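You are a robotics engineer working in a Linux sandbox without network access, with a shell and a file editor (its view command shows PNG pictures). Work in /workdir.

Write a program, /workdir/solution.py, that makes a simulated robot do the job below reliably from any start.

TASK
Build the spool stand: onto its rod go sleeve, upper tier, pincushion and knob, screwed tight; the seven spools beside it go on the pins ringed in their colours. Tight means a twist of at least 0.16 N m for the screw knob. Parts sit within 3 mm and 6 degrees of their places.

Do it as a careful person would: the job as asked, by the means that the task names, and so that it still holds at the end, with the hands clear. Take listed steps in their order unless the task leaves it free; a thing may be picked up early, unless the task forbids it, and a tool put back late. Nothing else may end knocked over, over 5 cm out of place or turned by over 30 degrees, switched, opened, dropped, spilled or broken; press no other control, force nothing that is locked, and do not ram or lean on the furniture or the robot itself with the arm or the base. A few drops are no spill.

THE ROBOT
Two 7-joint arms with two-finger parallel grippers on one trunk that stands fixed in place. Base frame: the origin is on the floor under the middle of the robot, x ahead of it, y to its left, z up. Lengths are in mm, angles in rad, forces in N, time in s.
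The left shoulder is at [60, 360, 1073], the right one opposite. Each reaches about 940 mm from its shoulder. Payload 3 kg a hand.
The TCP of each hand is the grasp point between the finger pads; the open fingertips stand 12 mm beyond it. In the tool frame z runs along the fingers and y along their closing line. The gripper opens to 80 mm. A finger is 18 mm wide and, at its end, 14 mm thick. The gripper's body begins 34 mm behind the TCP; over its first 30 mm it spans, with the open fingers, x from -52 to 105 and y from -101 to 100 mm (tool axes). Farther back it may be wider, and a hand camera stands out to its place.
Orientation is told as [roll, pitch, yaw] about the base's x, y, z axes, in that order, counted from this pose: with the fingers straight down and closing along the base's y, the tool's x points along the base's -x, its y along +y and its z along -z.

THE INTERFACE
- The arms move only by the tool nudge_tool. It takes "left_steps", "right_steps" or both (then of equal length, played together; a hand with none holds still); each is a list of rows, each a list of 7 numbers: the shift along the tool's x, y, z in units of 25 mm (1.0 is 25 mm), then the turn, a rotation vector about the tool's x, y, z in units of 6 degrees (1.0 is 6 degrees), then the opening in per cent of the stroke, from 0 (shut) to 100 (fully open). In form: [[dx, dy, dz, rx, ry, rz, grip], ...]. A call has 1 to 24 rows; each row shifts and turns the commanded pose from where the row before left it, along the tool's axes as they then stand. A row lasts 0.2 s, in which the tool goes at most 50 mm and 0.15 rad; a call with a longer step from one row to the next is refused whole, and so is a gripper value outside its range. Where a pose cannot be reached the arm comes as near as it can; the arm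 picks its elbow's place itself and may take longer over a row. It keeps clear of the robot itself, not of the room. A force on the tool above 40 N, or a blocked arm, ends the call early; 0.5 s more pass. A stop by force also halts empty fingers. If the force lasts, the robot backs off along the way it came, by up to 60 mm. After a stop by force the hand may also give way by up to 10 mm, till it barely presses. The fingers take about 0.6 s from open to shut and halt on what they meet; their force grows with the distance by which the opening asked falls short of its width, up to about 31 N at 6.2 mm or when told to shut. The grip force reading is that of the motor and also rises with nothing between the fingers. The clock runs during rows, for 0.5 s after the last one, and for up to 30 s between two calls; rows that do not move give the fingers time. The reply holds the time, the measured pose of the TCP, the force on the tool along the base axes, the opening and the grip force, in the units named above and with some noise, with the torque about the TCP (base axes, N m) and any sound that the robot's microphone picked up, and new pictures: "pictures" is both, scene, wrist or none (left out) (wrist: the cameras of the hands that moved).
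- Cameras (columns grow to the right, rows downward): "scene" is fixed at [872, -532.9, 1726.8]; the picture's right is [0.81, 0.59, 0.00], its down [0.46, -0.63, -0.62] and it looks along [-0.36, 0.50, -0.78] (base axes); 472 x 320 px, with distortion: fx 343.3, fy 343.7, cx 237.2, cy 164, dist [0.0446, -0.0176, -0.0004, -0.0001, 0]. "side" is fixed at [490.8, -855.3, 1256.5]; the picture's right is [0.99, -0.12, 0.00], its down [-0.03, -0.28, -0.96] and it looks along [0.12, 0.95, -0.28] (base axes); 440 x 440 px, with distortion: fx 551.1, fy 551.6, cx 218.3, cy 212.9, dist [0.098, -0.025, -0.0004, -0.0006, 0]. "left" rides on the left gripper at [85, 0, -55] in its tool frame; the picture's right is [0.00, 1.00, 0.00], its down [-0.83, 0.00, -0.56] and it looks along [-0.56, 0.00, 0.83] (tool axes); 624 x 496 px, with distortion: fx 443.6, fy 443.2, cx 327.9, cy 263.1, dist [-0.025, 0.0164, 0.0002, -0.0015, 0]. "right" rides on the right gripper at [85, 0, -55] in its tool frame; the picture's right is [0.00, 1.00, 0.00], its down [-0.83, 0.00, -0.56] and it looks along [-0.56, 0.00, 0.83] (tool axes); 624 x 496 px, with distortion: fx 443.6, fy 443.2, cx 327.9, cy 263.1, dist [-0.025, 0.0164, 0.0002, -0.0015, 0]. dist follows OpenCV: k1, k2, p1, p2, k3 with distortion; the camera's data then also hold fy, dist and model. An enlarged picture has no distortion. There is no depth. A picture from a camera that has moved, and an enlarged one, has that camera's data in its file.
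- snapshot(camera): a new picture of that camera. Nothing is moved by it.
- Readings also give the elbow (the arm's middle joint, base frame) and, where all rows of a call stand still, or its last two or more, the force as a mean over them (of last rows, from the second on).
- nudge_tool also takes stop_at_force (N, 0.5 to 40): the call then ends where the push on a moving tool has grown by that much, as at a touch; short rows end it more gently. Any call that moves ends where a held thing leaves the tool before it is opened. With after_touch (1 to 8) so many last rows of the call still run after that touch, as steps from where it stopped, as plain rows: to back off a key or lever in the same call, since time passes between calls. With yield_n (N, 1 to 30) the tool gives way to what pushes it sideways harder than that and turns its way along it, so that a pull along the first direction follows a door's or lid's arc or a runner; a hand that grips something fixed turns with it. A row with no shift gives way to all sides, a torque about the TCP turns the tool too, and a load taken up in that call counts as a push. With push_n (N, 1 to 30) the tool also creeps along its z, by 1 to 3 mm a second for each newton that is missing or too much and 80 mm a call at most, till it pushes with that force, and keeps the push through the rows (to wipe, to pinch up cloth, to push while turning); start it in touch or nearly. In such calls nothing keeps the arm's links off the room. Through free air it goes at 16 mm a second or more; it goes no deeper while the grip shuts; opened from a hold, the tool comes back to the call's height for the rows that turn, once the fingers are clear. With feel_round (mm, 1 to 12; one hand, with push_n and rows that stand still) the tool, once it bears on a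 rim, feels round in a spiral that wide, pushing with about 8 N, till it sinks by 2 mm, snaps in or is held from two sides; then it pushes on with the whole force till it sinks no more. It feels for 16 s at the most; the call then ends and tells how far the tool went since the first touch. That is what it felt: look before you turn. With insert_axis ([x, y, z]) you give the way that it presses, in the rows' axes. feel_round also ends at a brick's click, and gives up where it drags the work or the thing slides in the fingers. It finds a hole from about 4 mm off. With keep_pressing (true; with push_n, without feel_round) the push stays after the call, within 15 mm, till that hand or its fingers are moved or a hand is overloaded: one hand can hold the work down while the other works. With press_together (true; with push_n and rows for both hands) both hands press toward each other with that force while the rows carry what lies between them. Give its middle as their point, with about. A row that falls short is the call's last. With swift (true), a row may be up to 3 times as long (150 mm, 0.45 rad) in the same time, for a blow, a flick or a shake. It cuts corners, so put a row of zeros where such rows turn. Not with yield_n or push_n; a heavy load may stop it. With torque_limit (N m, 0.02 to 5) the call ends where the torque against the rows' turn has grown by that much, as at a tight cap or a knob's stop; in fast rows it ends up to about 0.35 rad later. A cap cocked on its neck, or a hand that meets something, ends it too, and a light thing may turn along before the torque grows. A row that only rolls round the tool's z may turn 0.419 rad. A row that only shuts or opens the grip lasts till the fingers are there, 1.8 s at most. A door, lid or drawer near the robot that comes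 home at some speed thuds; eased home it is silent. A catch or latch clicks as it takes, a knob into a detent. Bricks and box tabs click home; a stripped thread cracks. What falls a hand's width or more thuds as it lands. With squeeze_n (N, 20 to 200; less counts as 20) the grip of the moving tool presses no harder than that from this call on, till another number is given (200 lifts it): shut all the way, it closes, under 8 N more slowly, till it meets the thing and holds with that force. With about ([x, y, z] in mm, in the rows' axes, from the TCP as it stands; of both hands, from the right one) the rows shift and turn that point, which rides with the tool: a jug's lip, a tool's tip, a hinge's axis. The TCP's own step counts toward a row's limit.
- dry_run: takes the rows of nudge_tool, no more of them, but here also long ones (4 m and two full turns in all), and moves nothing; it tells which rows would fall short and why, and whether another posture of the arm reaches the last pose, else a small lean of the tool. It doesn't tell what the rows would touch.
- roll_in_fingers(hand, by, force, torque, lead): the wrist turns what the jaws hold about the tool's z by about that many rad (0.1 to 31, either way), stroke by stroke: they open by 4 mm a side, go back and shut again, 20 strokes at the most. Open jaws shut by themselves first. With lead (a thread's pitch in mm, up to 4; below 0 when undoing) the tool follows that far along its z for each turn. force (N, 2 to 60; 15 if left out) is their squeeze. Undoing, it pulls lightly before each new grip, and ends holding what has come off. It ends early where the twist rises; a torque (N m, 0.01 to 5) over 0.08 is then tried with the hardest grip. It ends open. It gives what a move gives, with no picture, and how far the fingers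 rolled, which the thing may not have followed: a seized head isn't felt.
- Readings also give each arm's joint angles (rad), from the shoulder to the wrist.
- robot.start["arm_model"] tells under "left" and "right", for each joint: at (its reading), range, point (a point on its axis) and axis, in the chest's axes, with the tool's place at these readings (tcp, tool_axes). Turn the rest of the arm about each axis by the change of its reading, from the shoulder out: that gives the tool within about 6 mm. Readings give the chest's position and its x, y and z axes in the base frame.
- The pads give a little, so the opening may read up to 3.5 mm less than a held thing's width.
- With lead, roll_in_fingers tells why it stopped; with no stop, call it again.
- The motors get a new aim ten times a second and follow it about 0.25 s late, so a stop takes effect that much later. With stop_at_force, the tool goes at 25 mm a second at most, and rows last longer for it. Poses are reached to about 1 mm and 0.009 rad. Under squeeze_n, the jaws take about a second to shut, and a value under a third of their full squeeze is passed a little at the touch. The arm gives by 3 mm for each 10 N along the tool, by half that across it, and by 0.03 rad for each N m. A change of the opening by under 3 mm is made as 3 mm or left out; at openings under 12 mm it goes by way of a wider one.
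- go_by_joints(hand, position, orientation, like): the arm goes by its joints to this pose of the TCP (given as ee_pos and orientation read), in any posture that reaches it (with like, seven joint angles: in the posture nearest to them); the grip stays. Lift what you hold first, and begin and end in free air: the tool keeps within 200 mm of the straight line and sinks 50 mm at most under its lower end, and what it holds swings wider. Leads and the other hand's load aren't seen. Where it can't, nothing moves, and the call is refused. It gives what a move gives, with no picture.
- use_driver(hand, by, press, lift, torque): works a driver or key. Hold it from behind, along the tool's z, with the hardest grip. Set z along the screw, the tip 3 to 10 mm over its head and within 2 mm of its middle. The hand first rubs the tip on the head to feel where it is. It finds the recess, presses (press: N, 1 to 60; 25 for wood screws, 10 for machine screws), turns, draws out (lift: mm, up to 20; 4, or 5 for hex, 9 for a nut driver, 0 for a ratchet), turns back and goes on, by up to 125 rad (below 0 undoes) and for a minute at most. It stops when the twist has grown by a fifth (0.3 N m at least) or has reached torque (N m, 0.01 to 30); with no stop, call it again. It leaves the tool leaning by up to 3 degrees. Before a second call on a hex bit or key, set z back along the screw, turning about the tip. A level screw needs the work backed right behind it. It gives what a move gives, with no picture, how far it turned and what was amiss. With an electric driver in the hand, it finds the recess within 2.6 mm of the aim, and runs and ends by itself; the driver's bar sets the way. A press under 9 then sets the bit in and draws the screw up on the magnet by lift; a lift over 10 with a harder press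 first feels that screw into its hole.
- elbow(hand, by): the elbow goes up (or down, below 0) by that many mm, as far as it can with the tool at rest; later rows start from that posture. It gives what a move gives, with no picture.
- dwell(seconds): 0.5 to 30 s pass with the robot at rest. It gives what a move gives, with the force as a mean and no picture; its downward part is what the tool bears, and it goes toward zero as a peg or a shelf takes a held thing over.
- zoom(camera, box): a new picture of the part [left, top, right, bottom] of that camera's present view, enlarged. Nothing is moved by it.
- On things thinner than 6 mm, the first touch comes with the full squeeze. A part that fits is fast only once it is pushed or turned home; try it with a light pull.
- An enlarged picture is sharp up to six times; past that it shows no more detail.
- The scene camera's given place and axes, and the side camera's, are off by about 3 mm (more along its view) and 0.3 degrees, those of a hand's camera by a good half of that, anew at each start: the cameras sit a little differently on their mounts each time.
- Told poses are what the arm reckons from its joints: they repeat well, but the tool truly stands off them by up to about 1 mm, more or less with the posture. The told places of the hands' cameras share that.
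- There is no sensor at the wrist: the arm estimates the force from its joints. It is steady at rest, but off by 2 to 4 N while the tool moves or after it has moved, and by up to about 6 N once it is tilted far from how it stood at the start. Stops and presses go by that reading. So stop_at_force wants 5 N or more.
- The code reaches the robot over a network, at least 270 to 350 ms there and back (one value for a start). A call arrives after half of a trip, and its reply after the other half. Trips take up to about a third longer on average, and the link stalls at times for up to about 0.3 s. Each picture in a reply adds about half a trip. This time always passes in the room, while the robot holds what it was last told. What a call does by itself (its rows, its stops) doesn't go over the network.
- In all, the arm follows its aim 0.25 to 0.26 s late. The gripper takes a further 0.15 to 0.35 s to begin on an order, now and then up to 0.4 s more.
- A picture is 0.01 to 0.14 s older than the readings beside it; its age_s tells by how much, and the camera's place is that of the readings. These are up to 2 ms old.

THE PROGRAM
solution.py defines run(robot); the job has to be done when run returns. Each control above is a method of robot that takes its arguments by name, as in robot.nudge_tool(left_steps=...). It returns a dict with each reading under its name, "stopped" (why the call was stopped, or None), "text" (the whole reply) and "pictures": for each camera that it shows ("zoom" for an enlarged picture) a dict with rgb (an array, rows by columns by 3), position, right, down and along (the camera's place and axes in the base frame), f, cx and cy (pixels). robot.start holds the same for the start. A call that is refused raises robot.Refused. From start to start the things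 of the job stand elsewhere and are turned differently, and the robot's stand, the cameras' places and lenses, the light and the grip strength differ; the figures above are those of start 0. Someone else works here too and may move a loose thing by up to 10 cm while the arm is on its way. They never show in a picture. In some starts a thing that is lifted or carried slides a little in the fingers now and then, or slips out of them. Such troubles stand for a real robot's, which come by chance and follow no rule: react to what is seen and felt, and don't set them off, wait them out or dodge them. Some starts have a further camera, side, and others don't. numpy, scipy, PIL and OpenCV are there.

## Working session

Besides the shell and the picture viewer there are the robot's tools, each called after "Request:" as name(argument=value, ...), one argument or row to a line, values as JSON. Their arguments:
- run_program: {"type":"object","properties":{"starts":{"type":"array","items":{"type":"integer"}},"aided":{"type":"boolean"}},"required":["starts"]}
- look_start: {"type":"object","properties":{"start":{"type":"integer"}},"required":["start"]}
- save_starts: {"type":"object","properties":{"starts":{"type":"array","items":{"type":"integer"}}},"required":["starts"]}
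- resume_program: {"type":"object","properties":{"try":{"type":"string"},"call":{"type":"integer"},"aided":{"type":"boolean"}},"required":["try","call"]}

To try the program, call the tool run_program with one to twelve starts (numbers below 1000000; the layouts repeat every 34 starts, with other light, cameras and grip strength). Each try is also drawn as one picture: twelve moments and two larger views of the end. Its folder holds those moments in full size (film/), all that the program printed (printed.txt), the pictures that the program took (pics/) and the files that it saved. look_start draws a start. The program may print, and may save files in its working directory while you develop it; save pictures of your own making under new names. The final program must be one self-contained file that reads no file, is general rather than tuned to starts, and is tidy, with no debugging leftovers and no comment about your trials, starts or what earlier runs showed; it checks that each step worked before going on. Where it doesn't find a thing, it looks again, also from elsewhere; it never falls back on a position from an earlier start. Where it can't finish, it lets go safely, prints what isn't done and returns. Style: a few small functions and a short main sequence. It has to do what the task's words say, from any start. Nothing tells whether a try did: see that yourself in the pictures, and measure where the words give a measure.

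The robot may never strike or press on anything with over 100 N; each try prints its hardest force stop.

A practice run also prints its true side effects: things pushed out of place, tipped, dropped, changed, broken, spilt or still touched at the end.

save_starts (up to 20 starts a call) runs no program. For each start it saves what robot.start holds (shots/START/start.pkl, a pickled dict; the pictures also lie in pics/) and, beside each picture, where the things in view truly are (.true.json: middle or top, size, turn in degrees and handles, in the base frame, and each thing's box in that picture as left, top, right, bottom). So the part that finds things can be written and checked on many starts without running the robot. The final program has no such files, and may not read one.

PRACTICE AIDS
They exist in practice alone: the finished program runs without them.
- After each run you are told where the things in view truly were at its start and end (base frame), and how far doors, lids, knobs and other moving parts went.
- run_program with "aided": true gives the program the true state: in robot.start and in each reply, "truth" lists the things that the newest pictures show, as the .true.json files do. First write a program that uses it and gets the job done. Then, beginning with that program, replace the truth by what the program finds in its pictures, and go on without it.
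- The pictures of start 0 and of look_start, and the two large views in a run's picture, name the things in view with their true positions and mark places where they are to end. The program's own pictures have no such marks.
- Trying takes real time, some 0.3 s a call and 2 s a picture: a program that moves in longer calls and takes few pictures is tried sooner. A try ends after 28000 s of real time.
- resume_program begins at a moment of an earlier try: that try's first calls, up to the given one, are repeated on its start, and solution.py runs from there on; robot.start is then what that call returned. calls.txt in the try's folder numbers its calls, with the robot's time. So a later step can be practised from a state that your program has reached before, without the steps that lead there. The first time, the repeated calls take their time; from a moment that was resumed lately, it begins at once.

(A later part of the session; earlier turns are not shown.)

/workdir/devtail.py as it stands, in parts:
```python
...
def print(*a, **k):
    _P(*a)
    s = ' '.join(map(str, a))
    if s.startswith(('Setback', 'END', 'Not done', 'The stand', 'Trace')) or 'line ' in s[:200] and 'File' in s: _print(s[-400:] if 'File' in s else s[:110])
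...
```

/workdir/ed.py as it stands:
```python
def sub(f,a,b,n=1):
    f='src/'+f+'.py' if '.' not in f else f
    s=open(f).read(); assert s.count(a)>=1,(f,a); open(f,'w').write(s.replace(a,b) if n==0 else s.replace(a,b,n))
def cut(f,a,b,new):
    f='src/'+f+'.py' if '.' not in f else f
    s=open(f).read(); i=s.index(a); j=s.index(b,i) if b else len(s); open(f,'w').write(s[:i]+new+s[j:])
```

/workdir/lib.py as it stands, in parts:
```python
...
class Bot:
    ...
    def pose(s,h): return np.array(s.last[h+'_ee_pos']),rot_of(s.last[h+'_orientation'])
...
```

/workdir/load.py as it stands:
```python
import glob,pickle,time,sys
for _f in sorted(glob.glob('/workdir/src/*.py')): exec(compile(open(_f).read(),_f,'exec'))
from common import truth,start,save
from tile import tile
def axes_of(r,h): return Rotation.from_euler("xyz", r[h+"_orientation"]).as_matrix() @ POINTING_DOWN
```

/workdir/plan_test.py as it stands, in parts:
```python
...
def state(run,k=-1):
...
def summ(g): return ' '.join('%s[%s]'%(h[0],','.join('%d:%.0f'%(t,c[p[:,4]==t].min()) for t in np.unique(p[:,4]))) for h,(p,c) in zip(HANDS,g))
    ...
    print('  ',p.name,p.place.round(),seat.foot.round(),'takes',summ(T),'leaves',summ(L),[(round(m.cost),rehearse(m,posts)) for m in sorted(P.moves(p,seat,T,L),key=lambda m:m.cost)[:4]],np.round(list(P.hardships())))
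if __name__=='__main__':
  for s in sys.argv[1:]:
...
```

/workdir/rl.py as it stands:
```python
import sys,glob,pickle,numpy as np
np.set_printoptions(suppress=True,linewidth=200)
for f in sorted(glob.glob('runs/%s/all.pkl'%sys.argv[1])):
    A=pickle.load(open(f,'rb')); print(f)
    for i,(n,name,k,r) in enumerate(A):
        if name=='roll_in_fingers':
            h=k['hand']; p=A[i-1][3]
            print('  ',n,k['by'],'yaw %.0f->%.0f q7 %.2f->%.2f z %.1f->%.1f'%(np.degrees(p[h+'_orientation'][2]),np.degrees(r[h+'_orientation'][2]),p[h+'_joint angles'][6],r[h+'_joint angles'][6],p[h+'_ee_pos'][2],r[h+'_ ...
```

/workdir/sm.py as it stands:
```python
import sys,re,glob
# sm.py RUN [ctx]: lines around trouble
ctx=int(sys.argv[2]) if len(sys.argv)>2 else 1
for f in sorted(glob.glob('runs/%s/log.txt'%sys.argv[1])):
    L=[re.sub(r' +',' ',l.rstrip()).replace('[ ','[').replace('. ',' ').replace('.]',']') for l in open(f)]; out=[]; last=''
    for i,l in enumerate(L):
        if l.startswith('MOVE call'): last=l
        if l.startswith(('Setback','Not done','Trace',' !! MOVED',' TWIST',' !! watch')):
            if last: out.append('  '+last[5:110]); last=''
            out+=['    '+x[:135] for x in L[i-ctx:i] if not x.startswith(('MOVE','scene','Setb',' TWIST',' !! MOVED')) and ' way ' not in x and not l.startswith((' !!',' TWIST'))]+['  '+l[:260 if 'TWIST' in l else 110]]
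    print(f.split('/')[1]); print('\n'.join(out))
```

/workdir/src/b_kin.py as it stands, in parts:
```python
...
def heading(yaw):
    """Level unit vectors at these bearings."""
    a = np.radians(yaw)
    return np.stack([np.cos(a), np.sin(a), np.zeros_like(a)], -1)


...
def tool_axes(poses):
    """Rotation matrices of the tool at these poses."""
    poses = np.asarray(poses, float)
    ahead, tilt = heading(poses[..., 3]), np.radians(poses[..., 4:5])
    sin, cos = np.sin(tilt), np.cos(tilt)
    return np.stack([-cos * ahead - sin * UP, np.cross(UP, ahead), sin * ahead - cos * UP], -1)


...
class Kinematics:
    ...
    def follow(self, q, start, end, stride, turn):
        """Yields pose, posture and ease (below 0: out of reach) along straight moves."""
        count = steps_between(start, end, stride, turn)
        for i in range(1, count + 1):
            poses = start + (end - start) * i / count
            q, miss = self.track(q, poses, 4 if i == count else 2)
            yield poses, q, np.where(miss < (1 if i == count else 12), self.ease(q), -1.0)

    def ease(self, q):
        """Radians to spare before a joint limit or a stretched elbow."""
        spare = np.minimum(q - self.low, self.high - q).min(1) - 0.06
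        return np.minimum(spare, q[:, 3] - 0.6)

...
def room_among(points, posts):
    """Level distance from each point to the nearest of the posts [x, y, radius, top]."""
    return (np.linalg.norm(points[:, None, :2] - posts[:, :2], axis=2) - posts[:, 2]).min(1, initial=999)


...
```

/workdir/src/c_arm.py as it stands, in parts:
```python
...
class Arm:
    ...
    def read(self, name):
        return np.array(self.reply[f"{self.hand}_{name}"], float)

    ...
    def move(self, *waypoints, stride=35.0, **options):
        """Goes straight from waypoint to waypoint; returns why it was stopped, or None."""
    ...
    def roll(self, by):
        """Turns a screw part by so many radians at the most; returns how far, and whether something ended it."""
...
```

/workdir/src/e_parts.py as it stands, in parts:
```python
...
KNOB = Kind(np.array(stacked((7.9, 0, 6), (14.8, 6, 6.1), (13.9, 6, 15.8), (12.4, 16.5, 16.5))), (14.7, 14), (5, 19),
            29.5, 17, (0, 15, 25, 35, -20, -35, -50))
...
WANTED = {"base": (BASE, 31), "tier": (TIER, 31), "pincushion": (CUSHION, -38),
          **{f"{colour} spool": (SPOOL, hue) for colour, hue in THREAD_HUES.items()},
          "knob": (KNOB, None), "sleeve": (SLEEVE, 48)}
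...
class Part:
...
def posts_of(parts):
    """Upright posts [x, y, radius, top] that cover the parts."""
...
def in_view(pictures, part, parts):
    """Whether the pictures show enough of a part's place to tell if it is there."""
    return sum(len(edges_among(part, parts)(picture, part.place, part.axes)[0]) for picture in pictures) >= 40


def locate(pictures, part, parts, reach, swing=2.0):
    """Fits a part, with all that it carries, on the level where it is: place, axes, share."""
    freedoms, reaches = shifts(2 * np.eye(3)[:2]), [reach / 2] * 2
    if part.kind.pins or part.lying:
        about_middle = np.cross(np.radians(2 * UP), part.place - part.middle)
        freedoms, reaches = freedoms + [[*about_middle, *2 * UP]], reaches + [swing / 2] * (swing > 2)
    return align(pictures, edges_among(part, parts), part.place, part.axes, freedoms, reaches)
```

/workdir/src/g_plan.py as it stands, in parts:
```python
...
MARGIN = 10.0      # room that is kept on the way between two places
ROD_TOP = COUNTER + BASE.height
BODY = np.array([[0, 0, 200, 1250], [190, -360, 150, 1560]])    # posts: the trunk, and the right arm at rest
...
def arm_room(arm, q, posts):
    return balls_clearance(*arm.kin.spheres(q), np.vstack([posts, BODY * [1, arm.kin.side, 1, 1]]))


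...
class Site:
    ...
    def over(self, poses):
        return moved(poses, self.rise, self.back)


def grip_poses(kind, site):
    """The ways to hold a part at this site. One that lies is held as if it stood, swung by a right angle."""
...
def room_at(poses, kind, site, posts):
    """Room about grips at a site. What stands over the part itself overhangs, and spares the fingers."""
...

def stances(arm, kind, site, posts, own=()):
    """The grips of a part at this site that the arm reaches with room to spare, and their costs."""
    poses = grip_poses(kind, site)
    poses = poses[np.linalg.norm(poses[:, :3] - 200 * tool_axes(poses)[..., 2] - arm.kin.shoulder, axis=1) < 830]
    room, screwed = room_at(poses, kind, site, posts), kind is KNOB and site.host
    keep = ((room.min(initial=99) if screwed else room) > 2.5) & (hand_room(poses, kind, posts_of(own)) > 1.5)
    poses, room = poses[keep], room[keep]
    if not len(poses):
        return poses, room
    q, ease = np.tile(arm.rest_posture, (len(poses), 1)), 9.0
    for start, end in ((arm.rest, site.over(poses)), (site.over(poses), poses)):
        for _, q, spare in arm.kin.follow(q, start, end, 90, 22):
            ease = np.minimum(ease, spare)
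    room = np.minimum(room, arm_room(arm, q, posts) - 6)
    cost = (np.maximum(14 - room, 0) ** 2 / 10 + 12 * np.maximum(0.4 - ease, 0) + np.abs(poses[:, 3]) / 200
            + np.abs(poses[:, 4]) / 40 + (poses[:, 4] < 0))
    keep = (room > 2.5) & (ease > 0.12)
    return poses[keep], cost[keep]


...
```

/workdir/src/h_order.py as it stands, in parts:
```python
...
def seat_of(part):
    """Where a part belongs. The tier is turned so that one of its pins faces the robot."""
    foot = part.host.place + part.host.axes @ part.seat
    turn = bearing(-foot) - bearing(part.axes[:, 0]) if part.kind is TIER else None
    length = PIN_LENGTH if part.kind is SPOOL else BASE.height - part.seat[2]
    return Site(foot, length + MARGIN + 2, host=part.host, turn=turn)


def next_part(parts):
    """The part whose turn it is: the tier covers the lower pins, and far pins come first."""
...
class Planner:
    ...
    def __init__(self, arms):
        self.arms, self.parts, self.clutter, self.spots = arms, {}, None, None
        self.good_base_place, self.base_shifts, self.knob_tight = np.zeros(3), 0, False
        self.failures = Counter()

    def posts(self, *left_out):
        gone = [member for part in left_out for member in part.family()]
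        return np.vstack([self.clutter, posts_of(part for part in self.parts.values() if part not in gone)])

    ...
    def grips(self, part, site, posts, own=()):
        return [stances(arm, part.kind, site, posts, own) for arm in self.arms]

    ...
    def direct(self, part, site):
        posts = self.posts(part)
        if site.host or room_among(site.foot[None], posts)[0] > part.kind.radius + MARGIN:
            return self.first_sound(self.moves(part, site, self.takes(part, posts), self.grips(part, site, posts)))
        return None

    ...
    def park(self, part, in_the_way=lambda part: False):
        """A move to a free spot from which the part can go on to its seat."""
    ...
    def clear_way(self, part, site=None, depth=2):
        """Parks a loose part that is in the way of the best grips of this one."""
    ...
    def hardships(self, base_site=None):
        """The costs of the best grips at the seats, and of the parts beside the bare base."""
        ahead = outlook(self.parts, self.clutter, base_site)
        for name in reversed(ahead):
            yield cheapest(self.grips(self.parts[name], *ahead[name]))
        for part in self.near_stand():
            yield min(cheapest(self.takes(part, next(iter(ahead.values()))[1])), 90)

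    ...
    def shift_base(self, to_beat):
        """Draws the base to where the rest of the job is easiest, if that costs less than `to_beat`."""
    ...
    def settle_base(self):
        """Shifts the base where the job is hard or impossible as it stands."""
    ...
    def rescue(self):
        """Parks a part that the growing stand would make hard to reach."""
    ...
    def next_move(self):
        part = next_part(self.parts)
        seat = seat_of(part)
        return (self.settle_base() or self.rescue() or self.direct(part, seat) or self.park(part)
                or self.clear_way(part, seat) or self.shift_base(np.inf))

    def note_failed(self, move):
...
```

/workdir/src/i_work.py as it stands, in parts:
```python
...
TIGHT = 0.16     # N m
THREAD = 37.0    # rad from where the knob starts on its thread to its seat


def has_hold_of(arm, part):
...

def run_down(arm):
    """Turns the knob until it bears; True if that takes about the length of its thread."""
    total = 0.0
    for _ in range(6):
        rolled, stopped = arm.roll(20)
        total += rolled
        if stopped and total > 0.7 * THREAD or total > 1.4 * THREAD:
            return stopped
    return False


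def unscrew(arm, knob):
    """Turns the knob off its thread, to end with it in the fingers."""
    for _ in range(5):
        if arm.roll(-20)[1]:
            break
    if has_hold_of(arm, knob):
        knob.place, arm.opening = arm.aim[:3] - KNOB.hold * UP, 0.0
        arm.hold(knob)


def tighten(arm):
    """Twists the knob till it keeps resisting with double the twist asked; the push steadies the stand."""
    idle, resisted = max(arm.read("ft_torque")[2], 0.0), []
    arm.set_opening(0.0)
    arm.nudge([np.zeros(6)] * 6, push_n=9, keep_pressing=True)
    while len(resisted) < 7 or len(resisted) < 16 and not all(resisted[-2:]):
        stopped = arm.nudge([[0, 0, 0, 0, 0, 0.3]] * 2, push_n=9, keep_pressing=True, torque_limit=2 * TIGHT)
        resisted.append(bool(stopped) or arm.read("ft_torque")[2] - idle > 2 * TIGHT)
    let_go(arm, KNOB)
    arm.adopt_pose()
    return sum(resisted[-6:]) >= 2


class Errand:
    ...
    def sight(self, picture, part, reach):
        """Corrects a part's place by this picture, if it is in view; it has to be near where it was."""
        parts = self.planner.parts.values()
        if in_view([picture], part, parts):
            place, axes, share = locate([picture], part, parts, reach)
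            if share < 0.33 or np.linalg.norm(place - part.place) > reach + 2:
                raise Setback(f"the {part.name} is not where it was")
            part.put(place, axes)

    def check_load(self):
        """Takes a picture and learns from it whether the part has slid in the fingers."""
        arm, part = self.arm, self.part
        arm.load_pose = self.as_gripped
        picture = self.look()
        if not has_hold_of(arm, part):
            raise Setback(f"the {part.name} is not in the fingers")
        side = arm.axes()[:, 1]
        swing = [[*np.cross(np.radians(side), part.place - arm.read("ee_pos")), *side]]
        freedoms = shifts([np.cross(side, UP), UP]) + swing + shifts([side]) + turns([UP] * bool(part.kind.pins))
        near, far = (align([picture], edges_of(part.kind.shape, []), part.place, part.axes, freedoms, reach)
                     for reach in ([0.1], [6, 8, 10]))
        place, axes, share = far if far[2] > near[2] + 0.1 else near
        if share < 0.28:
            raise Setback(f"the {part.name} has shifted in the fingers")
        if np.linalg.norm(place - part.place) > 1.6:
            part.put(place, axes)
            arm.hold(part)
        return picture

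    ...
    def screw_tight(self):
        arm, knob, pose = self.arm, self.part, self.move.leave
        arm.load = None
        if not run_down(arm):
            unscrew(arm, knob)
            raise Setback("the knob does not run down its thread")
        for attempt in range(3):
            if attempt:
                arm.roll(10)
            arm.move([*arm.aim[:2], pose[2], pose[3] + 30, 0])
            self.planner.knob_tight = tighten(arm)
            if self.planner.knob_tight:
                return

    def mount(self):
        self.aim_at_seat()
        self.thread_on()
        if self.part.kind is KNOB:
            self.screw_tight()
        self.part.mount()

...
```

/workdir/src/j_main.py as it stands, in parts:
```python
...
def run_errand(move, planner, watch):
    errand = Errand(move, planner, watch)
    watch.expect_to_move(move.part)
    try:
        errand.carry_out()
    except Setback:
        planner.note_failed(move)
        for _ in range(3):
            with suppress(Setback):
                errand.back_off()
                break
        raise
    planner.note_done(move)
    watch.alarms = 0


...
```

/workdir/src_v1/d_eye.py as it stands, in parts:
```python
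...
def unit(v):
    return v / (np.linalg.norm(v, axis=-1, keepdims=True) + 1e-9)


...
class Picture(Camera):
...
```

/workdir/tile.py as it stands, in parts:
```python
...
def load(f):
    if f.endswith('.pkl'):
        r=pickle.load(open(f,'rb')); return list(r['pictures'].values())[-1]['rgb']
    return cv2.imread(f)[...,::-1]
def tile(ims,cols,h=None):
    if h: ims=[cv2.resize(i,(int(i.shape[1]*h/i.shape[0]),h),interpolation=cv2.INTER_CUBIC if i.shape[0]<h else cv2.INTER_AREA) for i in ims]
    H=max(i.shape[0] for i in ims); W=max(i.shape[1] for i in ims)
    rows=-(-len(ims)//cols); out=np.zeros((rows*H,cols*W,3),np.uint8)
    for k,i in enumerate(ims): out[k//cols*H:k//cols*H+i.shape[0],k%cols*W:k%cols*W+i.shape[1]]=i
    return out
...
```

```bash
cd /workdir; for f in runs/019_*/log.txt runs/020_*/log.txt; do echo -n "$(echo $f | cut -d/ -f2) "; grep TWIST $f | sed 's/[-0-9]*://g' | cut -c1-170; echo; done | grep -v '^$'; python rl.py '020_start[79]*' | cut -c1-150
```

```text
019_start13 
019_start15   TWIST True 0.03 0.03 0.24 0.20 0.16 0.26 0.36 0.37 0.50 0.01
019_start16   TWIST True 0.03 0.05 0.07 0.24 0.19 0.19 0.32 0.27 -0.16S -0.26S -0.18
019_start17   TWIST False -0.01 -0.04 0.04 0.16 0.02 0.17 0.17 0.41 0.32 0.33 0.55 0.31 0.30 0.17 0.19 0.09 0.08 0.24 -0.03
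  TWIST True -0.08 -0.08 0.24 0.35 0.29 0.22 0.24 0.16 0.19 -0.03 0.01S -0.09S 0.05
019_start18   TWIST True 0.37 0.37 0.45 0.55 0.61 0.91 0.63 0.70 0.61 0.66 0.61 0.58 0.42S 0.43S 0.51
019_start19   TWIST True 0.06 0.11 0.21 0.25 0.25 0.37 0.32 0.34 0.46 0.52 0.06
019_start20   TWIST True -0.27 -0.22 -0.18 0.01 0.01 0.20 0.29 0.43 -0.02S 0.01
019_start21 
019_start22   TWIST True 0.05 0.09 0.25 0.12 0.45 0.14 0.08 0.09 0.15 0.26 0.34 0.44 0.07
019_start3   TWIST True 0.12 0.07 0.13 0.24 0.25 0.31 0.31 0.29 0.27 0.49 0.47 0.17
019_start31 
019_start7   TWIST True 0.00 0.04 0.17 0.15 0.17 0.25 0.20 0.22 0.30 0.30 0.20 0.03 0.11 -0.02 -0.17S -0.22S 0.02
020_start100   TWIST True 0.06 0.01 0.21S 0.37 0.39 0.47 0.47 0.59 0.74 0.14
020_start101   TWIST True 0.02 0.05 0.20 0.22 0.27 0.25 0.27 0.14 0.15 0.09 0.17 0.36 0.41 0.47 0.14
020_start68   TWIST True -0.05 -0.06 0.16 0.05 0.06 0.27 0.28 0.18 0.22 0.12 -0.08S -0.11S -0.06
020_start69   TWIST True 0.35 0.35 0.63 0.71 0.72 0.60 0.78 0.71 0.64 0.21
020_start76   TWIST False 0.02 0.09 0.15 0.13 0.15 0.23 0.32 0.29 0.23 0.10 -0.01 0.18 0.30 0.33 0.23 0.11 0.04 0.04 -0.11
  TWIST False -0.20 -0.21 -0.03 0.19 0.18 0.34 0.32 0.30 0.19 0.19 0.21 0.10 0.10 0.22 0.36 0.25 0.19 0.21 -0.09
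  TWIST False -0.14 -0.15 0.04 0.07 0.02 0.20 0.31 0.11 0.11 0.08 0.09 0.03 -0.13 0.09 0.31 0.20 0.16 0.17 -0.02
020_start89   TWIST True -0.06 -0.04 0.09 0.14 0.12 0.20 0.28 0.12 0.21 0.26 0.20 0.19 -0.04 0.13 -0.08S 0.02S 0.03
020_start91   TWIST False 0.18 0.20 0.22 0.12 0.11 0.17 0.18 0.08 0.27 0.22 0.19 0.11 0.15 0.06 0.32 0.42 0.44 0.44 0.04
  TWIST True 0.29 0.29 0.15S 0.54 0.33 0.18 0.28 0.47 0.50 0.47 0.43 0.29 0.23 0.25 0.03 -0.03S -0.18S -0.01
020_start92   TWIST True -0.01 -0.01 0.27 0.34 0.35 0.36 0.34 0.14 0.40 0.34 0.29
020_start93   TWIST True -0.05 -0.01 0.15 0.14 0.15 0.25 0.25 0.30 0.41 0.40 0.03
020_start94   TWIST True 0.01 0.10 0.07 0.20 0.11 0.28 0.25 0.35 0.45 0.13
020_start98   TWIST True -0.05 -0.09 0.13 0.25 0.18 0.22 0.07 0.15 0.22 0.21 -0.18S -0.16S -0.06
020_start99 
runs/020_start76/all.pkl
   455 20 yaw 0->-70 q7 0.54->1.73 z 1095.0->1091.9 rolled 13.788 5 open 45.1 
   456 20 yaw -70->-71 q7 1.73->1.74 z 1091.9->1089.7 rolled 15.708 6 open 45.1 
   457 20 yaw -71->69 q7 1.74->-0.65 z 1089.7->1088.6 rolled 7.959 5 open 45.6 the twist at the wrist rose to the torque asked for
   478 10 yaw -28->-29 q7 1.00->1.02 z 1082.4->1082.5 rolled 0.017 2 open 45.2 the twist at the wrist rose to the torque asked for
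   499 10 yaw -28->-29 q7 1.00->1.02 z 1082.4->1082.6 rolled 0.0 2 open 45.5 the twist at the wrist rose to the torque asked for
runs/020_start91/all.pkl
   380 20 yaw 1->-106 q7 0.74->-1.10 z 1096.4->1096.1 rolled 4.817 4 open 44.4 the twist at the wrist rose to the torque asked for
   381 20 yaw -106->114 q7 -1.10->-3.58 z 1096.1->1094.7 rolled 11.886 7 open 44.6 
   382 20 yaw 114->113 q7 -3.58->-3.62 z 1094.7->1091.7 rolled 15.708 6 open 44.6 
   383 20 yaw 113->-144 q7 -3.62->-1.90 z 1091.7->1091.1 rolled 5.341 4 open 44.6 the twist at the wrist rose to the torque asked for
   405 10 yaw -28->-28 q7 0.08->0.07 z 1081.4->1081.7 rolled 0.017 2 open 45.6 the twist at the wrist rose to the torque asked for
runs/020_start92/all.pkl
   493 20 yaw 0->130 q7 0.58->-3.38 z 1095.6->1092.7 rolled 13.456 7 open 44.6 
   494 20 yaw 130->130 q7 -3.38->-3.40 z 1092.7->1090.5 rolled 15.708 6 open 44.6 
   495 20 yaw 130->-105 q7 -3.40->-1.31 z 1090.5->1088.2 rolled 8.151 5 open 44.6 the twist at the wrist rose to the torque asked for
runs/020_start93/all.pkl
   405 20 yaw 0->-70 q7 0.50->1.67 z 1095.3->1092.5 rolled 13.788 5 open 45.1 
   406 20 yaw -70->-70 q7 1.67->1.65 z 1092.5->1089.1 rolled 15.708 6 open 45.9 
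   407 20 yaw -70->-169 q7 1.65->-2.75 z 1089.1->1087.5 rolled 7.575 7 open 44.8 the twist at the wrist rose to the torque asked for
runs/020_start94/all.pkl
   328 20 yaw -0->-70 q7 0.59->1.73 z 1095.3->1092.4 rolled 13.788 5 open 45.4 
   329 20 yaw -70->-71 q7 1.73->1.72 z 1092.4->1089.5 rolled 12.584 7 open 45.4 
   330 20 yaw -71->80 q7 1.72->-0.80 z 1089.5->1087.5 rolled 10.402 6 open 45.4 the twist at the wrist rose to the torque asked for
runs/020_start98/all.pkl
   348 20 yaw -1->-94 q7 0.27->1.82 z 1095.3->1093.8 rolled 9.966 7 open 44.9 
   349 20 yaw -94->-94 q7 1.82->1.81 z 1093.8->1090.8 rolled 12.566 6 open 44.7 
   350 20 yaw -94->-94 q7 1.81->1.82 z 1090.8->1089.1 rolled 12.584 7 open 44.7 
   351 20 yaw -94->82 q7 1.82->-1.15 z 1089.1->1087.5 rolled 3.229 6 open 44.7 the twist at the wrist rose to the torque asked for
runs/020_start99/all.pkl
```

```bash
cd /workdir && ls runs/020_start76 | head -30; tail -32 runs/020_start76/log.txt | cut -c1-200; grep -v '^ *$' runs/020_start76/printed.txt | tail -5
```

```text
all.pkl
c038_rest.pkl
c043_sight.pkl
c048_load.pkl
c054_load.pkl
c054_sight.pkl
c057_load.pkl
c066_sight.pkl
c070_rest.pkl
c075_sight.pkl
c080_load.pkl
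c085_load.pkl
c085_sight.pkl
c094_sight.pkl
c098_rest.pkl
c103_sight.pkl
c108_load.pkl
c113_load.pkl
c113_sight.pkl
c122_sight.pkl
c125_rest.pkl
c130_sight.pkl
c135_load.pkl
c140_load.pkl
c140_sight.pkl
c149_sight.pkl
c152_rest.pkl
c157_sight.pkl
c162_load.pkl
c166_load.pkl
  419   988s load  pincushion   at [ 590.4 -167.3  980.3] d [-0.1 -0.1  0.1] tilt 0.0 share 0.47 err [ 0.4  0.7 -0.7] truetilt 1
  419 way to [ 644.  -48. 1111.    8.    0.] level 1111
  422   995s load  pincushion   at [ 643.5  -47.9 1094.4] d [ 0.3  0.2 -0.1] tilt 0.1 share 0.50 err [ 0.5  0.1 -0.6] truetilt 0
  422   995s sight base         at [642.9 -47.7 910. ] d [-0.8  0.4  0. ] tilt 0.0 share 0.60 err [-0.1 -0.7 -0. ] truetilt 0
  429  1005s lowered left -0.1
  432  1010s sight base         at [643.1 -47.8 910. ] d [ 0.2 -0.   0. ] tilt 0.0 share 0.54 err [ 0.1 -0.8 -0. ] truetilt 0
  432  1010s sight pincushion   at [ 643.4  -47.5 1048. ] d [0.3 0.2 0. ] tilt 0.0 share 0.50 err [ 0.4  0.5 -0. ] truetilt 0
  432 way to [ 252.  360. 1265.    0.    0.] level 1265
  432 way to [ 252.  360. 1265.    0.    0.] level 1265
MOVE call 435 knob seat right take [ 632. -314.  927.    0.    0.] leave [ 643.  -48. 1087.    0.    0.] cost 5
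  435 way to [ 632. -314.  997.    0.    0.] level 1265
  440  1033s sight knob         at [ 631.1 -312.4  910. ] d [-0.5  1.1  0. ] tilt 0.0 share 0.38 err [ 0.1  0.6 -0.8] truetilt 0
  445  1042s load  knob         at [ 630.9 -313.7  980.4] d [0.1 0.  0. ] tilt 0.1 share 0.50 err [-0.   0.3 -1.3] truetilt 0
  445 way to [ 643.  -48. 1111.    0.    0.] level 1111
  448  1050s load  knob         at [ 642.4  -47.7 1094.2] d [-0.1 -0.2  0.2] tilt 0.0 share 0.45 err [ 0.4  0.3 -0.5] truetilt 0
  448  1050s sight base         at [642.7 -47.9 910. ] d [-0.4 -0.1  0. ] tilt 0.0 share 0.60 err [-0.3 -0.9 -0. ] truetilt 0
  454  1058s lowered left 8.5
   !! stopped 457 the twist at the wrist rose to the torque asked for
  TWIST False 30:0.02 30:0.09 27:0.15 23:0.13 19:0.15 16:0.23 13:0.32 9:0.29 5:0.23 1:0.10 -2:-0.01 -6:0.18 -9:0.30 -13:0.33 -16:0.23 -20:0.11 -23:0.04 -27:0.04 -28:-0.11
   !! stopped 478 the twist at the wrist rose to the torque asked for
  TWIST False 30:-0.20 30:-0.21 27:-0.03 23:0.19 20:0.18 16:0.34 13:0.32 9:0.30 5:0.19 1:0.19 -2:0.21 -6:0.10 -10:0.10 -13:0.22 -16:0.36 -20:0.25 -24:0.19 -27:0.21 -28:-0.09
   !! stopped 499 the twist at the wrist rose to the torque asked for
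  TWIST False 30:-0.14 30:-0.15 27:0.04 23:0.07 20:0.02 17:0.20 13:0.31 9:0.11 6:0.11 2:0.08 -2:0.09 -6:0.03 -9:-0.13 -12:0.09 -16:0.31 -19:0.20 -23:0.16 -27:0.17 -27:-0.02
  522  1355s sight base         at [643.1 -48.2 910. ] d [ 0.4 -0.3  0. ] tilt 0.0 share 0.57 err [ 0.1 -0.2 -0. ] truetilt 0
  522  1355s sight knob         at [ 643.1  -48.2 1070. ] d [0. 0. 0.] tilt 0.0 share 0.33 err [ 0.1 -0.2 -1.8] truetilt 0
  524 way to [ 252. -360. 1265.    0.    0.] level 1265
  524 way to [ 252. -360. 1265.    0.    0.] level 1265
Setback: the knob is not where it was
scene 559 12 base [643. -49.] slee^ [643. -49.] red ^ [674. -84.] blue^ [678. -17.] whit^ [608. -80.] oran^ [611. -14.] tier^ [643. -48.] gree^ [655. -84.] yell^ [668. -20.] purp^ [606. -41.] pinc^ [6
trim 0.0
Not done: the knob is not known to be tight
END calls 560 time 1430.3 cpu 276
Setback: stopped in row 3 (left hand): the held thing left the tool; the commanded pose is now the measured on
Setback: the fingers missed the purple spool
Setback: the knob is not where it was
Not done: the knob is not known to be tight
END calls 560 time 1430.3 cpu 276
```

```bash
cd /workdir && export OMP_NUM_THREADS=1 && python - <<'E'
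import glob,pickle,numpy as np
T=[]
for f in sorted(glob.glob('runs/0*/all.pkl')):
    A=pickle.load(open(f,'rb')); r=[(x[3].get('fingers rolled'),bool(x[3]['stopped'])) for x in A if x[1]=='roll_in_fingers']
    if r: print(f[5:-8],' '.join('%.1f%s'%(c,'S' if s else '') for c,(_,s) in zip(np.cumsum([a for a,_ in r]),r)))
E
cat > t27.py <<'E'
exec(open('dev.py').read())
from collections import defaultdict
num=lambda f:int(''.join(c for c in f.split('/')[-1] if c.isdigit()))
pos,neg=defaultdict(list),defaultdict(list); rng=np.random.default_rng(0)
for f in sorted(glob.glob('runs/020*/c*_sight.pkl')+glob.glob('runs/019*/c*_sight.pkl')):
    d=pickle.load(open(f,'rb')); n=d['name']
    if n not in ('knob','pincushion','sleeve') and rng.random()>0.2: continue
    P=Picture(d['shot'],d['position'],d['tint']); P.usable=d['usable'].astype(np.float32)
    ps={m:Part(m,WANTED[m][0],p,a) for m,p,a,_ in d['parts']}; p=ps[n]
    if n in('base','tier'): continue
    key=(n.split()[-1],p.place[2]>920)
    if not in_view([P],p,ps.values()): continue
    pos[key].append((locate([P],p,ps.values(),7)[2],f[5:-10]))
    if p.place[2]<920:
        for k in range(3):
            q=Part(n,p.kind,p.place+heading(rng.uniform(0,360))*rng.uniform(45,70))
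            if room_among(q.place[None],posts_of(ps.values()))[0]>p.kind.radius and in_view([P],q,ps.values()): neg[key].append(locate([P],q,ps.values(),7)[2])
for k in pos:
    v=sorted(pos[k]); print(k,len(v),'pos',[(round(a,2),b) for a,b in v[:4]],'med %.2f'%v[len(v)//2][0],'neg',np.percentile(neg[k] or [0],[50,90,97,100]).round(2))
E
python t27.py
```

```text
017_start2 16.8 32.5 36.6S
017_start27 14.0 24.5 37.4S
017_start28 13.8 26.5 37.0S
017_start5 14.0 26.5 36.9S
017_start6 14.0 29.7 37.4S
017_start9 14.0 29.7 36.9S
018_start10 16.6 29.1 37.3S
018_start12 13.6 29.5 36.8S
018_start29 16.6 29.2 36.9S 21.3 8.8 -0.7S
019_start15 14.0 27.6 36.9S
019_start16 13.8 26.4 36.7S
019_start17 13.8 29.5 36.8S 36.8S
019_start18 7.6 23.4 35.9 37.1S
019_start19 16.8 29.1 37.3S
019_start20 4.9S 20.4 32.8 38.2S
019_start22 14.0 26.5 37.1S
019_start3 14.0 29.7 36.9S
019_start7 16.9 29.5 37.5S
020_start100 16.4 29.0 36.7S
020_start101 13.8 29.5 36.8S
020_start68 16.6 29.1 37.3S
020_start69 17.1 29.8 37.2S
020_start76 13.8 29.5 37.5S 37.5S 37.5S
020_start89 16.6 29.1 37.3S
020_start91 4.8S 16.7 32.4 37.8S 37.8S
020_start92 13.5 29.2 37.3S
020_start93 13.8 29.5 37.1S
020_start94 13.8 26.4 36.8S
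020_start98 10.0 22.5 35.1 38.3S
('sleeve', np.False_) 34 pos [(np.float64(0.53), '020_start94/c043'), (np.float64(0.55), '019_start3/c040'), (np.float64(0.56), '019_start21/c086'), (np.float64(0.56), '020_start89/c058')] med 0.77 neg [0.16 0.3  0.35 0.41]
('sleeve', np.True_) 18 pos [(np.float64(0.64), '020_start94/c063'), (np.float64(0.67), '020_start89/c085'), (np.float64(0.7), '020_start91/c063'), (np.float64(0.75), '020_start98/c067')] med 0.86 neg [0. 0. 0. 0.]
('spool', np.False_) 38 pos [(np.float64(0.04), '020_start93/c183'), (np.float64(0.04), '020_start99/c146'), (np.float64(0.66), '020_start93/c337'), (np.float64(0.66), '019_start22/c318')] med 0.77 neg [0.1  0.22 0.27 0.34]
('spool', np.True_) 33 pos [(np.float64(0.4), '020_start93/c245'), (np.float64(0.47), '020_start91/c174'), (np.float64(0.57), '019_start31/c339'), (np.float64(0.63), '020_start69/c282')] med 0.72 neg [0. 0. 0. 0.]
('pincushion', np.False_) 23 pos [(np.float64(0.08), '020_start69/c315'), (np.float64(0.49), '020_start89/c358'), (np.float64(0.54), '019_start17/c339'), (np.float64(0.54), '020_start69/c358')] med 0.58 neg [0.09 0.13 0.16 0.18]
('pincushion', np.True_) 22 pos [(np.float64(0.38), '019_start17/c355'), (np.float64(0.38), '019_start7/c306'), (np.float64(0.4), '020_start89/c373'), (np.float64(0.43), '019_start22/c531')] med 0.47 neg [0. 0. 0. 0.]
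('knob', np.False_) 38 pos [(np.float64(0.34), '019_start20/c353'), (np.float64(0.38), '020_start76/c440'), (np.float64(0.39), '019_start16/c454'), (np.float64(0.43), '019_start15/c305')] med 0.55 neg [0.09 0.16 0.22 0.3 ]
('knob', np.True_) 17 pos [(np.float64(0.33), '020_start76/c522'), (np.float64(0.44), '019_start18/c388'), (np.float64(0.47), '020_start68/c395'), (np.float64(0.51), '019_start15/c336')] med 0.54 neg [0. 0. 0. 0.]
```

```bash
cd /workdir && python - <<'E'
from ed import *
sub('i_work','if share < 0.33 or np','if share < FAIR_FIT or np')
sub('i_work','if share < 0.28:','if share < FAIR_FIT:')
sub('i_work','''THREAD = 37.0    # rad from where the knob starts on its thread to its seat
''','''THREAD = 37.0    # rad from where the knob starts on its thread to its seat
FAIR_FIT = 0.28  # share of a part's edges that a picture has to show
''')
cut('i_work','def run_down(arm):','def unscrew(','''def run_down(arm):
    """Turns the knob until it bears; True if that takes about the length of its thread."""
    total = 0.0
    for _ in range(7):
        rolled, stopped = arm.roll(20)
        total += rolled
        if stopped and total > (0.96 if rolled > 0.3 else 0.7) * THREAD or total > 1.4 * THREAD:
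            return stopped
    return False


''')
sub('i_work','len(resisted) < 16 and','len(resisted) < 12 and')
sub('i_work','return sum(resisted[-6:]) >= 2','return sum(resisted) >= 2')
cut('i_work','        for attempt in range(3):\n            if attempt:','    def mount(self):','''        for _ in range(3):
            arm.move([*arm.aim[:2], pose[2], pose[3] + 20, 0])
            if tighten(arm) or arm.roll(6)[0] < 0.3:    # far past its first touch, it gives no more
                self.planner.knob_tight = True
                return

''')
E
sed -n '/^def tighten/,/^class/p;/def screw_tight/,/def park/p' src/i_work.py; export OMP_NUM_THREADS=1; python sm.py 020_start99 2; python plan_test.py 020_start99; grep -E '^(MOVE|scene|trim)' runs/020_start99/log.txt | cut -c1-230 | tail -22
```

```text
def tighten(arm):
    """Twists the knob till it keeps resisting with double the twist asked; the push steadies the stand."""
    idle, resisted = max(arm.read("ft_torque")[2], 0.0), []
    arm.set_opening(0.0)
    arm.nudge([np.zeros(6)] * 6, push_n=9, keep_pressing=True)
    while len(resisted) < 7 or len(resisted) < 12 and not all(resisted[-2:]):
        stopped = arm.nudge([[0, 0, 0, 0, 0, 0.3]] * 2, push_n=9, keep_pressing=True, torque_limit=2 * TIGHT)
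        resisted.append(bool(stopped) or arm.read("ft_torque")[2] - idle > 2 * TIGHT)
    let_go(arm, KNOB)
    arm.adopt_pose()
    return sum(resisted) >= 2


class Errand:
    def screw_tight(self):
        arm, knob, pose = self.arm, self.part, self.move.leave
        arm.load = None
        if not run_down(arm):
            unscrew(arm, knob)
            raise Setback("the knob does not run down its thread")
        for _ in range(3):
            arm.move([*arm.aim[:2], pose[2], pose[3] + 20, 0])
            if tighten(arm) or arm.roll(6)[0] < 0.3:    # far past its first touch, it gives no more
                self.planner.knob_tight = True
                return

    def mount(self):
        self.aim_at_seat()
        self.thread_on()
        if self.part.kind is KNOB:
            self.screw_tight()
        self.part.mount()

    def park(self):
020_start99
  call 141 red spool seat right take [635 161 947 0 10] leave [725 -95 971 0 10] cost 1
  Setback: the red spool is not where it was
  call 213 white spool seat left take [788 134 947 -30 30] leave [725 -29 971 -38 30] cost 2
  Setback: stopped in row 7 (left hand): the held thing left the tool; the commanded pose is now the measured on
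  call 410 pincushion seat right take [631 -282 928 0 10] leave [759 -63 1066 0 10] cost 1
  Setback: there is no way to mount the knob
    trim 0.0
  Setback: there is no way to mount the knob
    trim 0.0
  Setback: there is no way to mount the knob
    trim 0.0
  Setback: there is no way to mount the knob
    trim 0.0
  Setback: there is no way to mount the knob
    trim 0.0
  Not done: the knob is not mounted; the knob is not known to be tight
020_start99 0s trim0 FAIL knob
   knob [ 789. -360.  910.] [ 759.  -63. 1070.] takes l[] r[-50:3,-35:2,-20:2,0:0,15:0,25:1,35:1] leaves l[] r[] [] [inf]
MOVE call 141 red spool seat right take [635. 161. 947.   0.  10.] leave [725. -95. 971.   0.  10.] cost 1
scene 183 12 base [759. -63.] slee^ [758. -63.] blue^ [792. -96.] yell^ [793. -29.] tier [ 747. -259.] pinc [ 631. -282.] oran [ 623. -111.] purp [637.  -1.] red  [734. 159.] whit [788. 134.] gree [845. 204.] knob [ 789. -360.]
trim 0.0
MOVE call 184 red spool seat left take [734. 159. 947.   0.  20.] leave [725. -96. 971.   0.  20.] cost 1
MOVE call 213 white spool seat left take [788. 134. 947. -30.  30.] leave [725. -29. 971. -38.  30.] cost 2
scene 258 12 base [759. -63.] slee^ [759. -62.] blue^ [792. -96.] yell^ [792. -29.] red ^ [726. -96.] tier [ 747. -259.] pinc [ 631. -282.] oran [ 623. -111.] purp [638.  -2.] gree [845. 204.] knob [ 789. -360.] whit_ [685.  31.]
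trim 0.0
MOVE call 259 white spool seat left take [691.  30. 932.  -4.  20.] leave [722. -25. 972. 128. -70.] cost 11
MOVE call 287 tier seat right take [ 743. -264.  963.   52.   45.] leave [ 753.  -62. 1041.   -8.   45.] cost 4
MOVE call 314 green spool PARK left take [840. 200. 947.  38.  40.] leave [742. 151. 947.   8.  40.] cost 5
MOVE call 334 green spool seat right take [748. 152. 947.  15.  30.] leave [ 776.  -96. 1033.   98.   30.] cost 3
MOVE call 360 orange spool seat left take [ 617. -109.  947.  -15.   40.] leave [ 779.  -25. 1033.  -82.   40.] cost 5
MOVE call 386 purple spool seat left take [638.  -2. 947.   0.  30.] leave [ 721.  -61. 1033.    0.   30.] cost 2
MOVE call 410 pincushion seat right take [ 631. -282.  928.    0.   10.] leave [ 759.  -63. 1066.    0.   10.] cost 1
scene 468 12 base [759. -63.] slee^ [758. -63.] blue^ [794. -94.] yell^ [790. -27.] red ^ [728. -98.] whit^ [723. -31.] tier^ [759. -62.] gree^ [776. -97.] oran^ [780. -30.] purp^ [721. -60.] pinc^ [759. -63.] knob [ 789. -359.]
trim 0.0
scene 498 12 base [759. -63.] slee^ [758. -63.] blue^ [794. -94.] yell^ [791. -28.] red ^ [728. -98.] whit^ [724. -31.] tier^ [759. -62.] gree^ [776. -97.] oran^ [780. -30.] purp^ [721. -60.] pinc^ [759. -63.] knob [ 789. -360.]
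trim 0.0
scene 532 12 base [759. -63.] slee^ [758. -63.] blue^ [794. -94.] yell^ [790. -27.] red ^ [728. -98.] whit^ [724. -31.] tier^ [759. -62.] gree^ [776. -97.] oran^ [780. -30.] purp^ [721. -60.] pinc^ [759. -63.] knob [ 789. -359.]
trim 0.0
scene 562 12 base [759. -63.] slee^ [758. -63.] blue^ [794. -94.] yell^ [790. -28.] red ^ [727. -98.] whit^ [724. -31.] tier^ [759. -62.] gree^ [776. -97.] oran^ [780. -30.] purp^ [721. -60.] pinc^ [759. -63.] knob [ 789. -360.]
trim 0.0
```

```bash
cd /workdir && export OMP_NUM_THREADS=1; grep -E '^(MOVE|scene|trim)' runs/020_start99/log.txt | cut -c1-200 | head -8; cat > t28.py <<'E'
exec(open('plan_test.py').read().split("if __name__")[0])
run='020_start99'
for k in (0,3,8,-1):
    P=state(run,k); print(k,P.parts['base'].place.round(1),np.round(list(P.hardships())))
P=state(run); p=P.parts['knob']; seat=seat_of(p); posts=P.posts(p)
arm=P.arms[1]; poses=grip_poses(KNOB,seat); poses=poses[np.abs(poses[:,3])<50]
print('room',room_at(poses,KNOB,seat,posts).round(1), np.linalg.norm(poses[:, :3] - 200 * tool_axes(poses)[..., 2] - arm.kin.shoulder, axis=1).round())
print('room all',room_at(grip_poses(KNOB,seat),KNOB,seat,posts).min())
q=np.tile(arm.rest_posture,(len(poses),1)); ease=9
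for a,b in ((arm.rest,seat.over(poses)),(seat.over(poses),poses)):
    for _,q,sp in arm.kin.follow(q,a,b,90,22): ease=np.minimum(ease,sp)
print(ease.round(2),arm_room(arm,q,posts).round(),q[len(q)//2].round(2))
for d in (0,5,10,20,30,40):
    s=replace(seat,foot=seat.foot+d*unit((arm.kin.shoulder-seat.foot)*[1,1,0])); print(d,summ(P.grips(p,s,posts)))
print(P.clutter[P.clutter[:,3]>1060].round())
E
python t28.py
```

```text
scene 37 12 base [793. -85.] tier [ 747. -259.] pinc [ 631. -282.] oran [ 623. -111.] red  [635. 161.] purp [638.  -2.] yell [742. 266.] blue [768.  66.] whit [788. 134.] gree [845. 204.] knob [ 789. 
trim 0.0
MOVE call 38 base PARK right take [ 793.  -85. 1068.  -15.   20.] leave [ 756.  -62. 1068.    8.   20.] cost 1
MOVE call 55 sleeve seat right take [ 701. -422.  956.  -75.  -70.] leave [760. -69. 980. -75. -70.] cost 9
MOVE call 86 blue spool seat right take [768.  66. 947.   8.  20.] leave [791. -96. 971.  90.  20.] cost 2
MOVE call 114 yellow spool seat left take [742. 272. 948.  90. -70.] leave [790. -24. 972. 105. -70.] cost 10
MOVE call 141 red spool seat right take [635. 161. 947.   0.  10.] leave [725. -95. 971.   0.  10.] cost 1
scene 183 12 base [759. -63.] slee^ [758. -63.] blue^ [792. -96.] yell^ [793. -29.] tier [ 747. -259.] pinc [ 631. -282.] oran [ 623. -111.] purp [637.  -1.] red  [734. 159.] whit [788. 134.] gree [84
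0 [792.9 -84.8 910. ] [inf  1.  1. inf  1.  2.  1.  1.  1. inf  6.  0.  0.  0.  0.  0.  0.]
3 [758.4 -63.  910. ] [inf  0.  1.  4.  1.  2.  1.  1.  7.  1.  6.  0.  0.  0.  0.  0.  0.  0.]
8 [758.  -62.5 910. ] [inf  0.  1.  4.  1.  2.  1.  1.  7.  1.  0.  0.  0.  0.  0.  0.  0.]
-1 [758.8 -62.9 910. ] [inf]
room [6.8 6.8 6.8 6.8 6.8 6.8 6.8 6.8 6.8 6.8 6.8 6.8 6.8] [789. 789. 789. 789. 789. 789. 789. 789. 789. 789. 789. 789. 789.]
room all 6.800048828125
[0.09 0.09 0.09 0.09 0.09 0.09 0.09 0.09 0.09 0.09 0.09 0.1  0.1 ] [210. 208. 206. 204. 202. 199. 197. 195. 193. 191. 189. 187. 185.] [ 0.22  0.82  0.38  0.84 -0.27  1.52  0.49]
0 l[] r[]
5 l[] r[0:8]
10 l[] r[0:7]
20 l[] r[]
30 l[] r[]
40 l[] r[]
[[1018.  -79.   10. 1135.]
 [ 963.   18.    9. 1135.]
 [ 978.   34.    9. 1135.]
 [ 930.   -6.    9. 1135.]
 [ 958.  -55.    9. 1135.]
 [ 930.  -24.    8. 1135.]
 [1013.  -58.    8. 1135.]
 [1028.  -79.    8. 1135.]
 [ 923.   -0.    7. 1135.]
 [ 935.   -3.    8. 1135.]
 [ 958.  -45.    8. 1135.]
 [ 970.  -66.    7. 1135.]
 [ 993.  -81.    6. 1135.]
 [1000.   41.    6. 1135.]
 [1053.  -65.    6. 1135.]
 [ 945.   -0.    6. 1135.]
 [1043.   34.    4. 1135.]
 [ 938.  -32.    7. 1135.]
 [1008.   41.    4. 1135.]
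 [1020.   44.    3. 1135.]
 [1033.   41.    3. 1135.]
 [1050.   28.    4. 1135.]
 [ 915.    2.    6. 1135.]
 [1040.  -76.    6. 1135.]
 [1060.  -65.    4. 1135.]
 [ 955.   23.    5. 1135.]
 [ 980.  -71.    5. 1135.]
 [1058.   23.    3. 1135.]]
```

```bash
cd /workdir && export OMP_NUM_THREADS=1; python - <<'E'
from ed import *
sub('g_plan','def stances(arm, kind, site, posts, own=()):','def stances(arm, kind, site, posts, own, least_ease):')
sub('g_plan','''12 * np.maximum(0.4 - ease, 0) + np.abs(poses[:, 3]) / 200
            + np.abs''','''12 * np.maximum(0.4 - ease, 0) + 60 * np.maximum(0.2 - ease, 0)
            + np.abs(poses[:, 3]) / 200 + np.abs''')
sub('g_plan','(ease > 0.12)','(ease > least_ease)')
sub('h_order','stances(arm, part.kind, site, posts, own)','stances(arm, part.kind, site, posts, own, self.least_ease)')
sub('h_order','self.failures = Counter()','self.failures, self.least_ease = Counter(), EASE')
sub('h_order','''        part = next_part(self.parts)
        seat = seat_of(part)
        return (self.settle_base() or self.rescue() or self.direct(part, seat) or self.park(part)
                or self.clear_way(part, seat) or self.shift_base(np.inf))
''','''        """The best move; only if there is none may an arm go nearer to the end of its reach."""
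        part = next_part(self.parts)
        seat = seat_of(part)
        for self.least_ease in (EASE, EASE / 4):
            move = (self.settle_base() or self.rescue() or self.direct(part, seat) or self.park(part)
                    or self.clear_way(part, seat) or self.shift_base(np.inf))
            if move:
                break
        self.least_ease = EASE
        return move
''')
sub('g_plan','ROD_TOP =','EASE = 0.12        # rad to spare in every joint at a grip\nROD_TOP =')
E
(python plan_test.py 020_start99 $(seq 0 2 33) > o1.txt 2>&1 &) ; timeout 560 python plan_test.py $(seq 1 2 33) > o2.txt 2>&1; sleep 5; cat o1.txt o2.txt
```

```text
020_start99 1s trim0 knob:R0(15)
0 22s trim0 *purp:L30(3) *knob:L-20(22)
2 15s trim8 whit:L40(17) purp:L10(18)
4 16s trim0 *knob:R0(6)
6 20s trim0 *whit:R30(22)
8 14s trim0
10 12s trim8
12 17s trim0 *knob:R35(9)
14 34s trim0 *blue:L0(1) *base43:R20(1) *knob:R35(13)
16 29s trim0 *base43:L20(1) *knob:R35(12)
18 15s trim0
20 19s trim0 *blue:R30(6) slee:R-65(19) *gree:L-70(14)
22 19s trim0 yell:R-50(16) *gree:L-35(14)
24 43s trim0 *base43:L20(1) yell:L-50(16) *knob:R0(6)
26 16s trim0 slee:R-65(26)
28 16s trim0 knob:R0(19)
30 19s trim0 *blue:R10(2) *oran:R0(1)
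32 28s trim0 *base43:L20(1) yell:R45(22) *knob:R0(7)
1 22s trim0 *slee:R40(12)
3 15s trim0
5 69s trim0 *slee:R0(9) *base43:R20(1)
7 15s trim0
9 33s trim0 *base43:R20(1)
11 12s trim0
13 14s trim0
15 13s trim0
17 14s trim0
19 15s trim0
21 17s trim8 *slee:L0(12)
23 17s trim0 slee:L-65(16)
25 21s trim0 *slee:L15(10)
27 18s trim0 *blue:R40(25)
29 93s trim8 *pinc:L0(1) *blue:L0(3) *base43:L20(1) *knob:R35(15)
31 38s trim0 *base43:R20(1) *gree:L40(8)
33 17s trim0
```

```bash
cd /workdir && for s in 92 100 69 93 101; do python sm.py 020_start$s 3; done | cut -c1-170
```

```text
020_start92
  call 55 sleeve seat right take [584 -120 956 -98 -70] leave [727 28 980 -90 -70] cost 10
     80 201s lowered left 103.6
  Setback: the sleeve does not go onto its seat
  call 151 white spool seat left take [771 256 947 8 40] leave [750 76 971 -45 40] cost 13
     !! stopped 160 stopped in row 7 (left hand): the held thing left the tool; the commanded pose is now the measured one
  Setback: stopped in row 7 (left hand): the held thing left the tool; the commanded pose is now the measured on
  call 473 knob seat left take [605 -45 927 0 0] leave [727 35 1087 0 0] cost 6
   TWIST True 30:-0.01 30:-0.01 27:0.27 23:0.34 20:0.35 16:0.36 13:0.34 9:0.14 5:0.40 2:0.34 1:0.29
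020_start100
  call 38 base PARK left take [795 80 1068 0 20] leave [752 76 1068 0 20] cost 1
     55 136s lowered left 1.3
  Setback: something is under the base
  call 402 knob seat left take [661 -97 927 0 0] leave [757 78 1087 0 0] cost 7
   TWIST True 30:0.06 30:0.01 27:0.21S 24:0.37 20:0.39 17:0.47 13:0.47 10:0.59 6:0.74 5:0.14
020_start69
  call 310 pincushion seat right take [590 -214 927 0 0] leave [691 -70 1065 0 0] cost 0
     315 689s sight pincushion at [590.2 -213.5 910 ] d [0 0 0] tilt 0.0 share 0.08 err [-73.8 54.5 0 ] truetilt 0
  Setback: the pincushion is not where it was
  call 380 knob seat right take [644 -392 927 0 0] leave [691 -70 1087 0 0] cost 5
   TWIST True 30:0.35 30:0.35 27:0.63 24:0.71 20:0.72 16:0.60 13:0.78 10:0.71 6:0.64 5:0.21
020_start93
  call 178 white spool seat left take [781 127 947 -15 30] leave [642 -40 971 -15 30] cost 2
     183 414s sight white spool at [781.1 127.2 910 ] d [0 0 0] tilt 0.0 share 0.04 err [-6.9 -75.8 0.5] truetilt 0
  Setback: the white spool is not where it was
  call 383 knob seat right take [581 -288 927 0 0] leave [671 -74 1087 0 0] cost 5
   TWIST True 30:-0.05 30:-0.01 27:0.15 23:0.14 20:0.15 16:0.25 13:0.25 9:0.30 6:0.41 2:0.40 1:0.03
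020_start101
  call 70 red spool seat right take [679 220 948 98 45] leave [763 -44 972 90 45] cost 6
     75 188s sight red spool at [677.7 226.3 910 ] d [0 0 0] tilt 0.0 share 0.15 err [-63.3 46.3 0.5] truetilt 0
  Setback: the red spool is not where it was
  call 275 orange spool seat left take [588 121 947 0 0] leave [746 30 1033 60 0] cost 2
     !! text 286 heard: thud
  Setback: stopped in row 6 (left hand): the held thing left the tool; the commanded pose is now the measured on
  call 347 purple spool seat left take [645 136 947 0 30] leave [691 -6 1033 0 30] cost 2
     !! stopped 358 stopped in row 3 (left hand): the held thing left the tool; the commanded pose is now the measured one
  Setback: stopped in row 3 (left hand): the held thing left the tool; the commanded pose is now the measured on
  call 450 knob seat right take [571 -254 927 0 0] leave [730 -6 1087 0 0] cost 9
   TWIST True 30:0.02 30:0.05 27:0.20 23:0.22 20:0.27 16:0.25 12:0.27 9:0.14 5:0.15 1:0.09 -2:0.17 -5:0.36 -9:0.41 -12:0.47 -13:0.14
```

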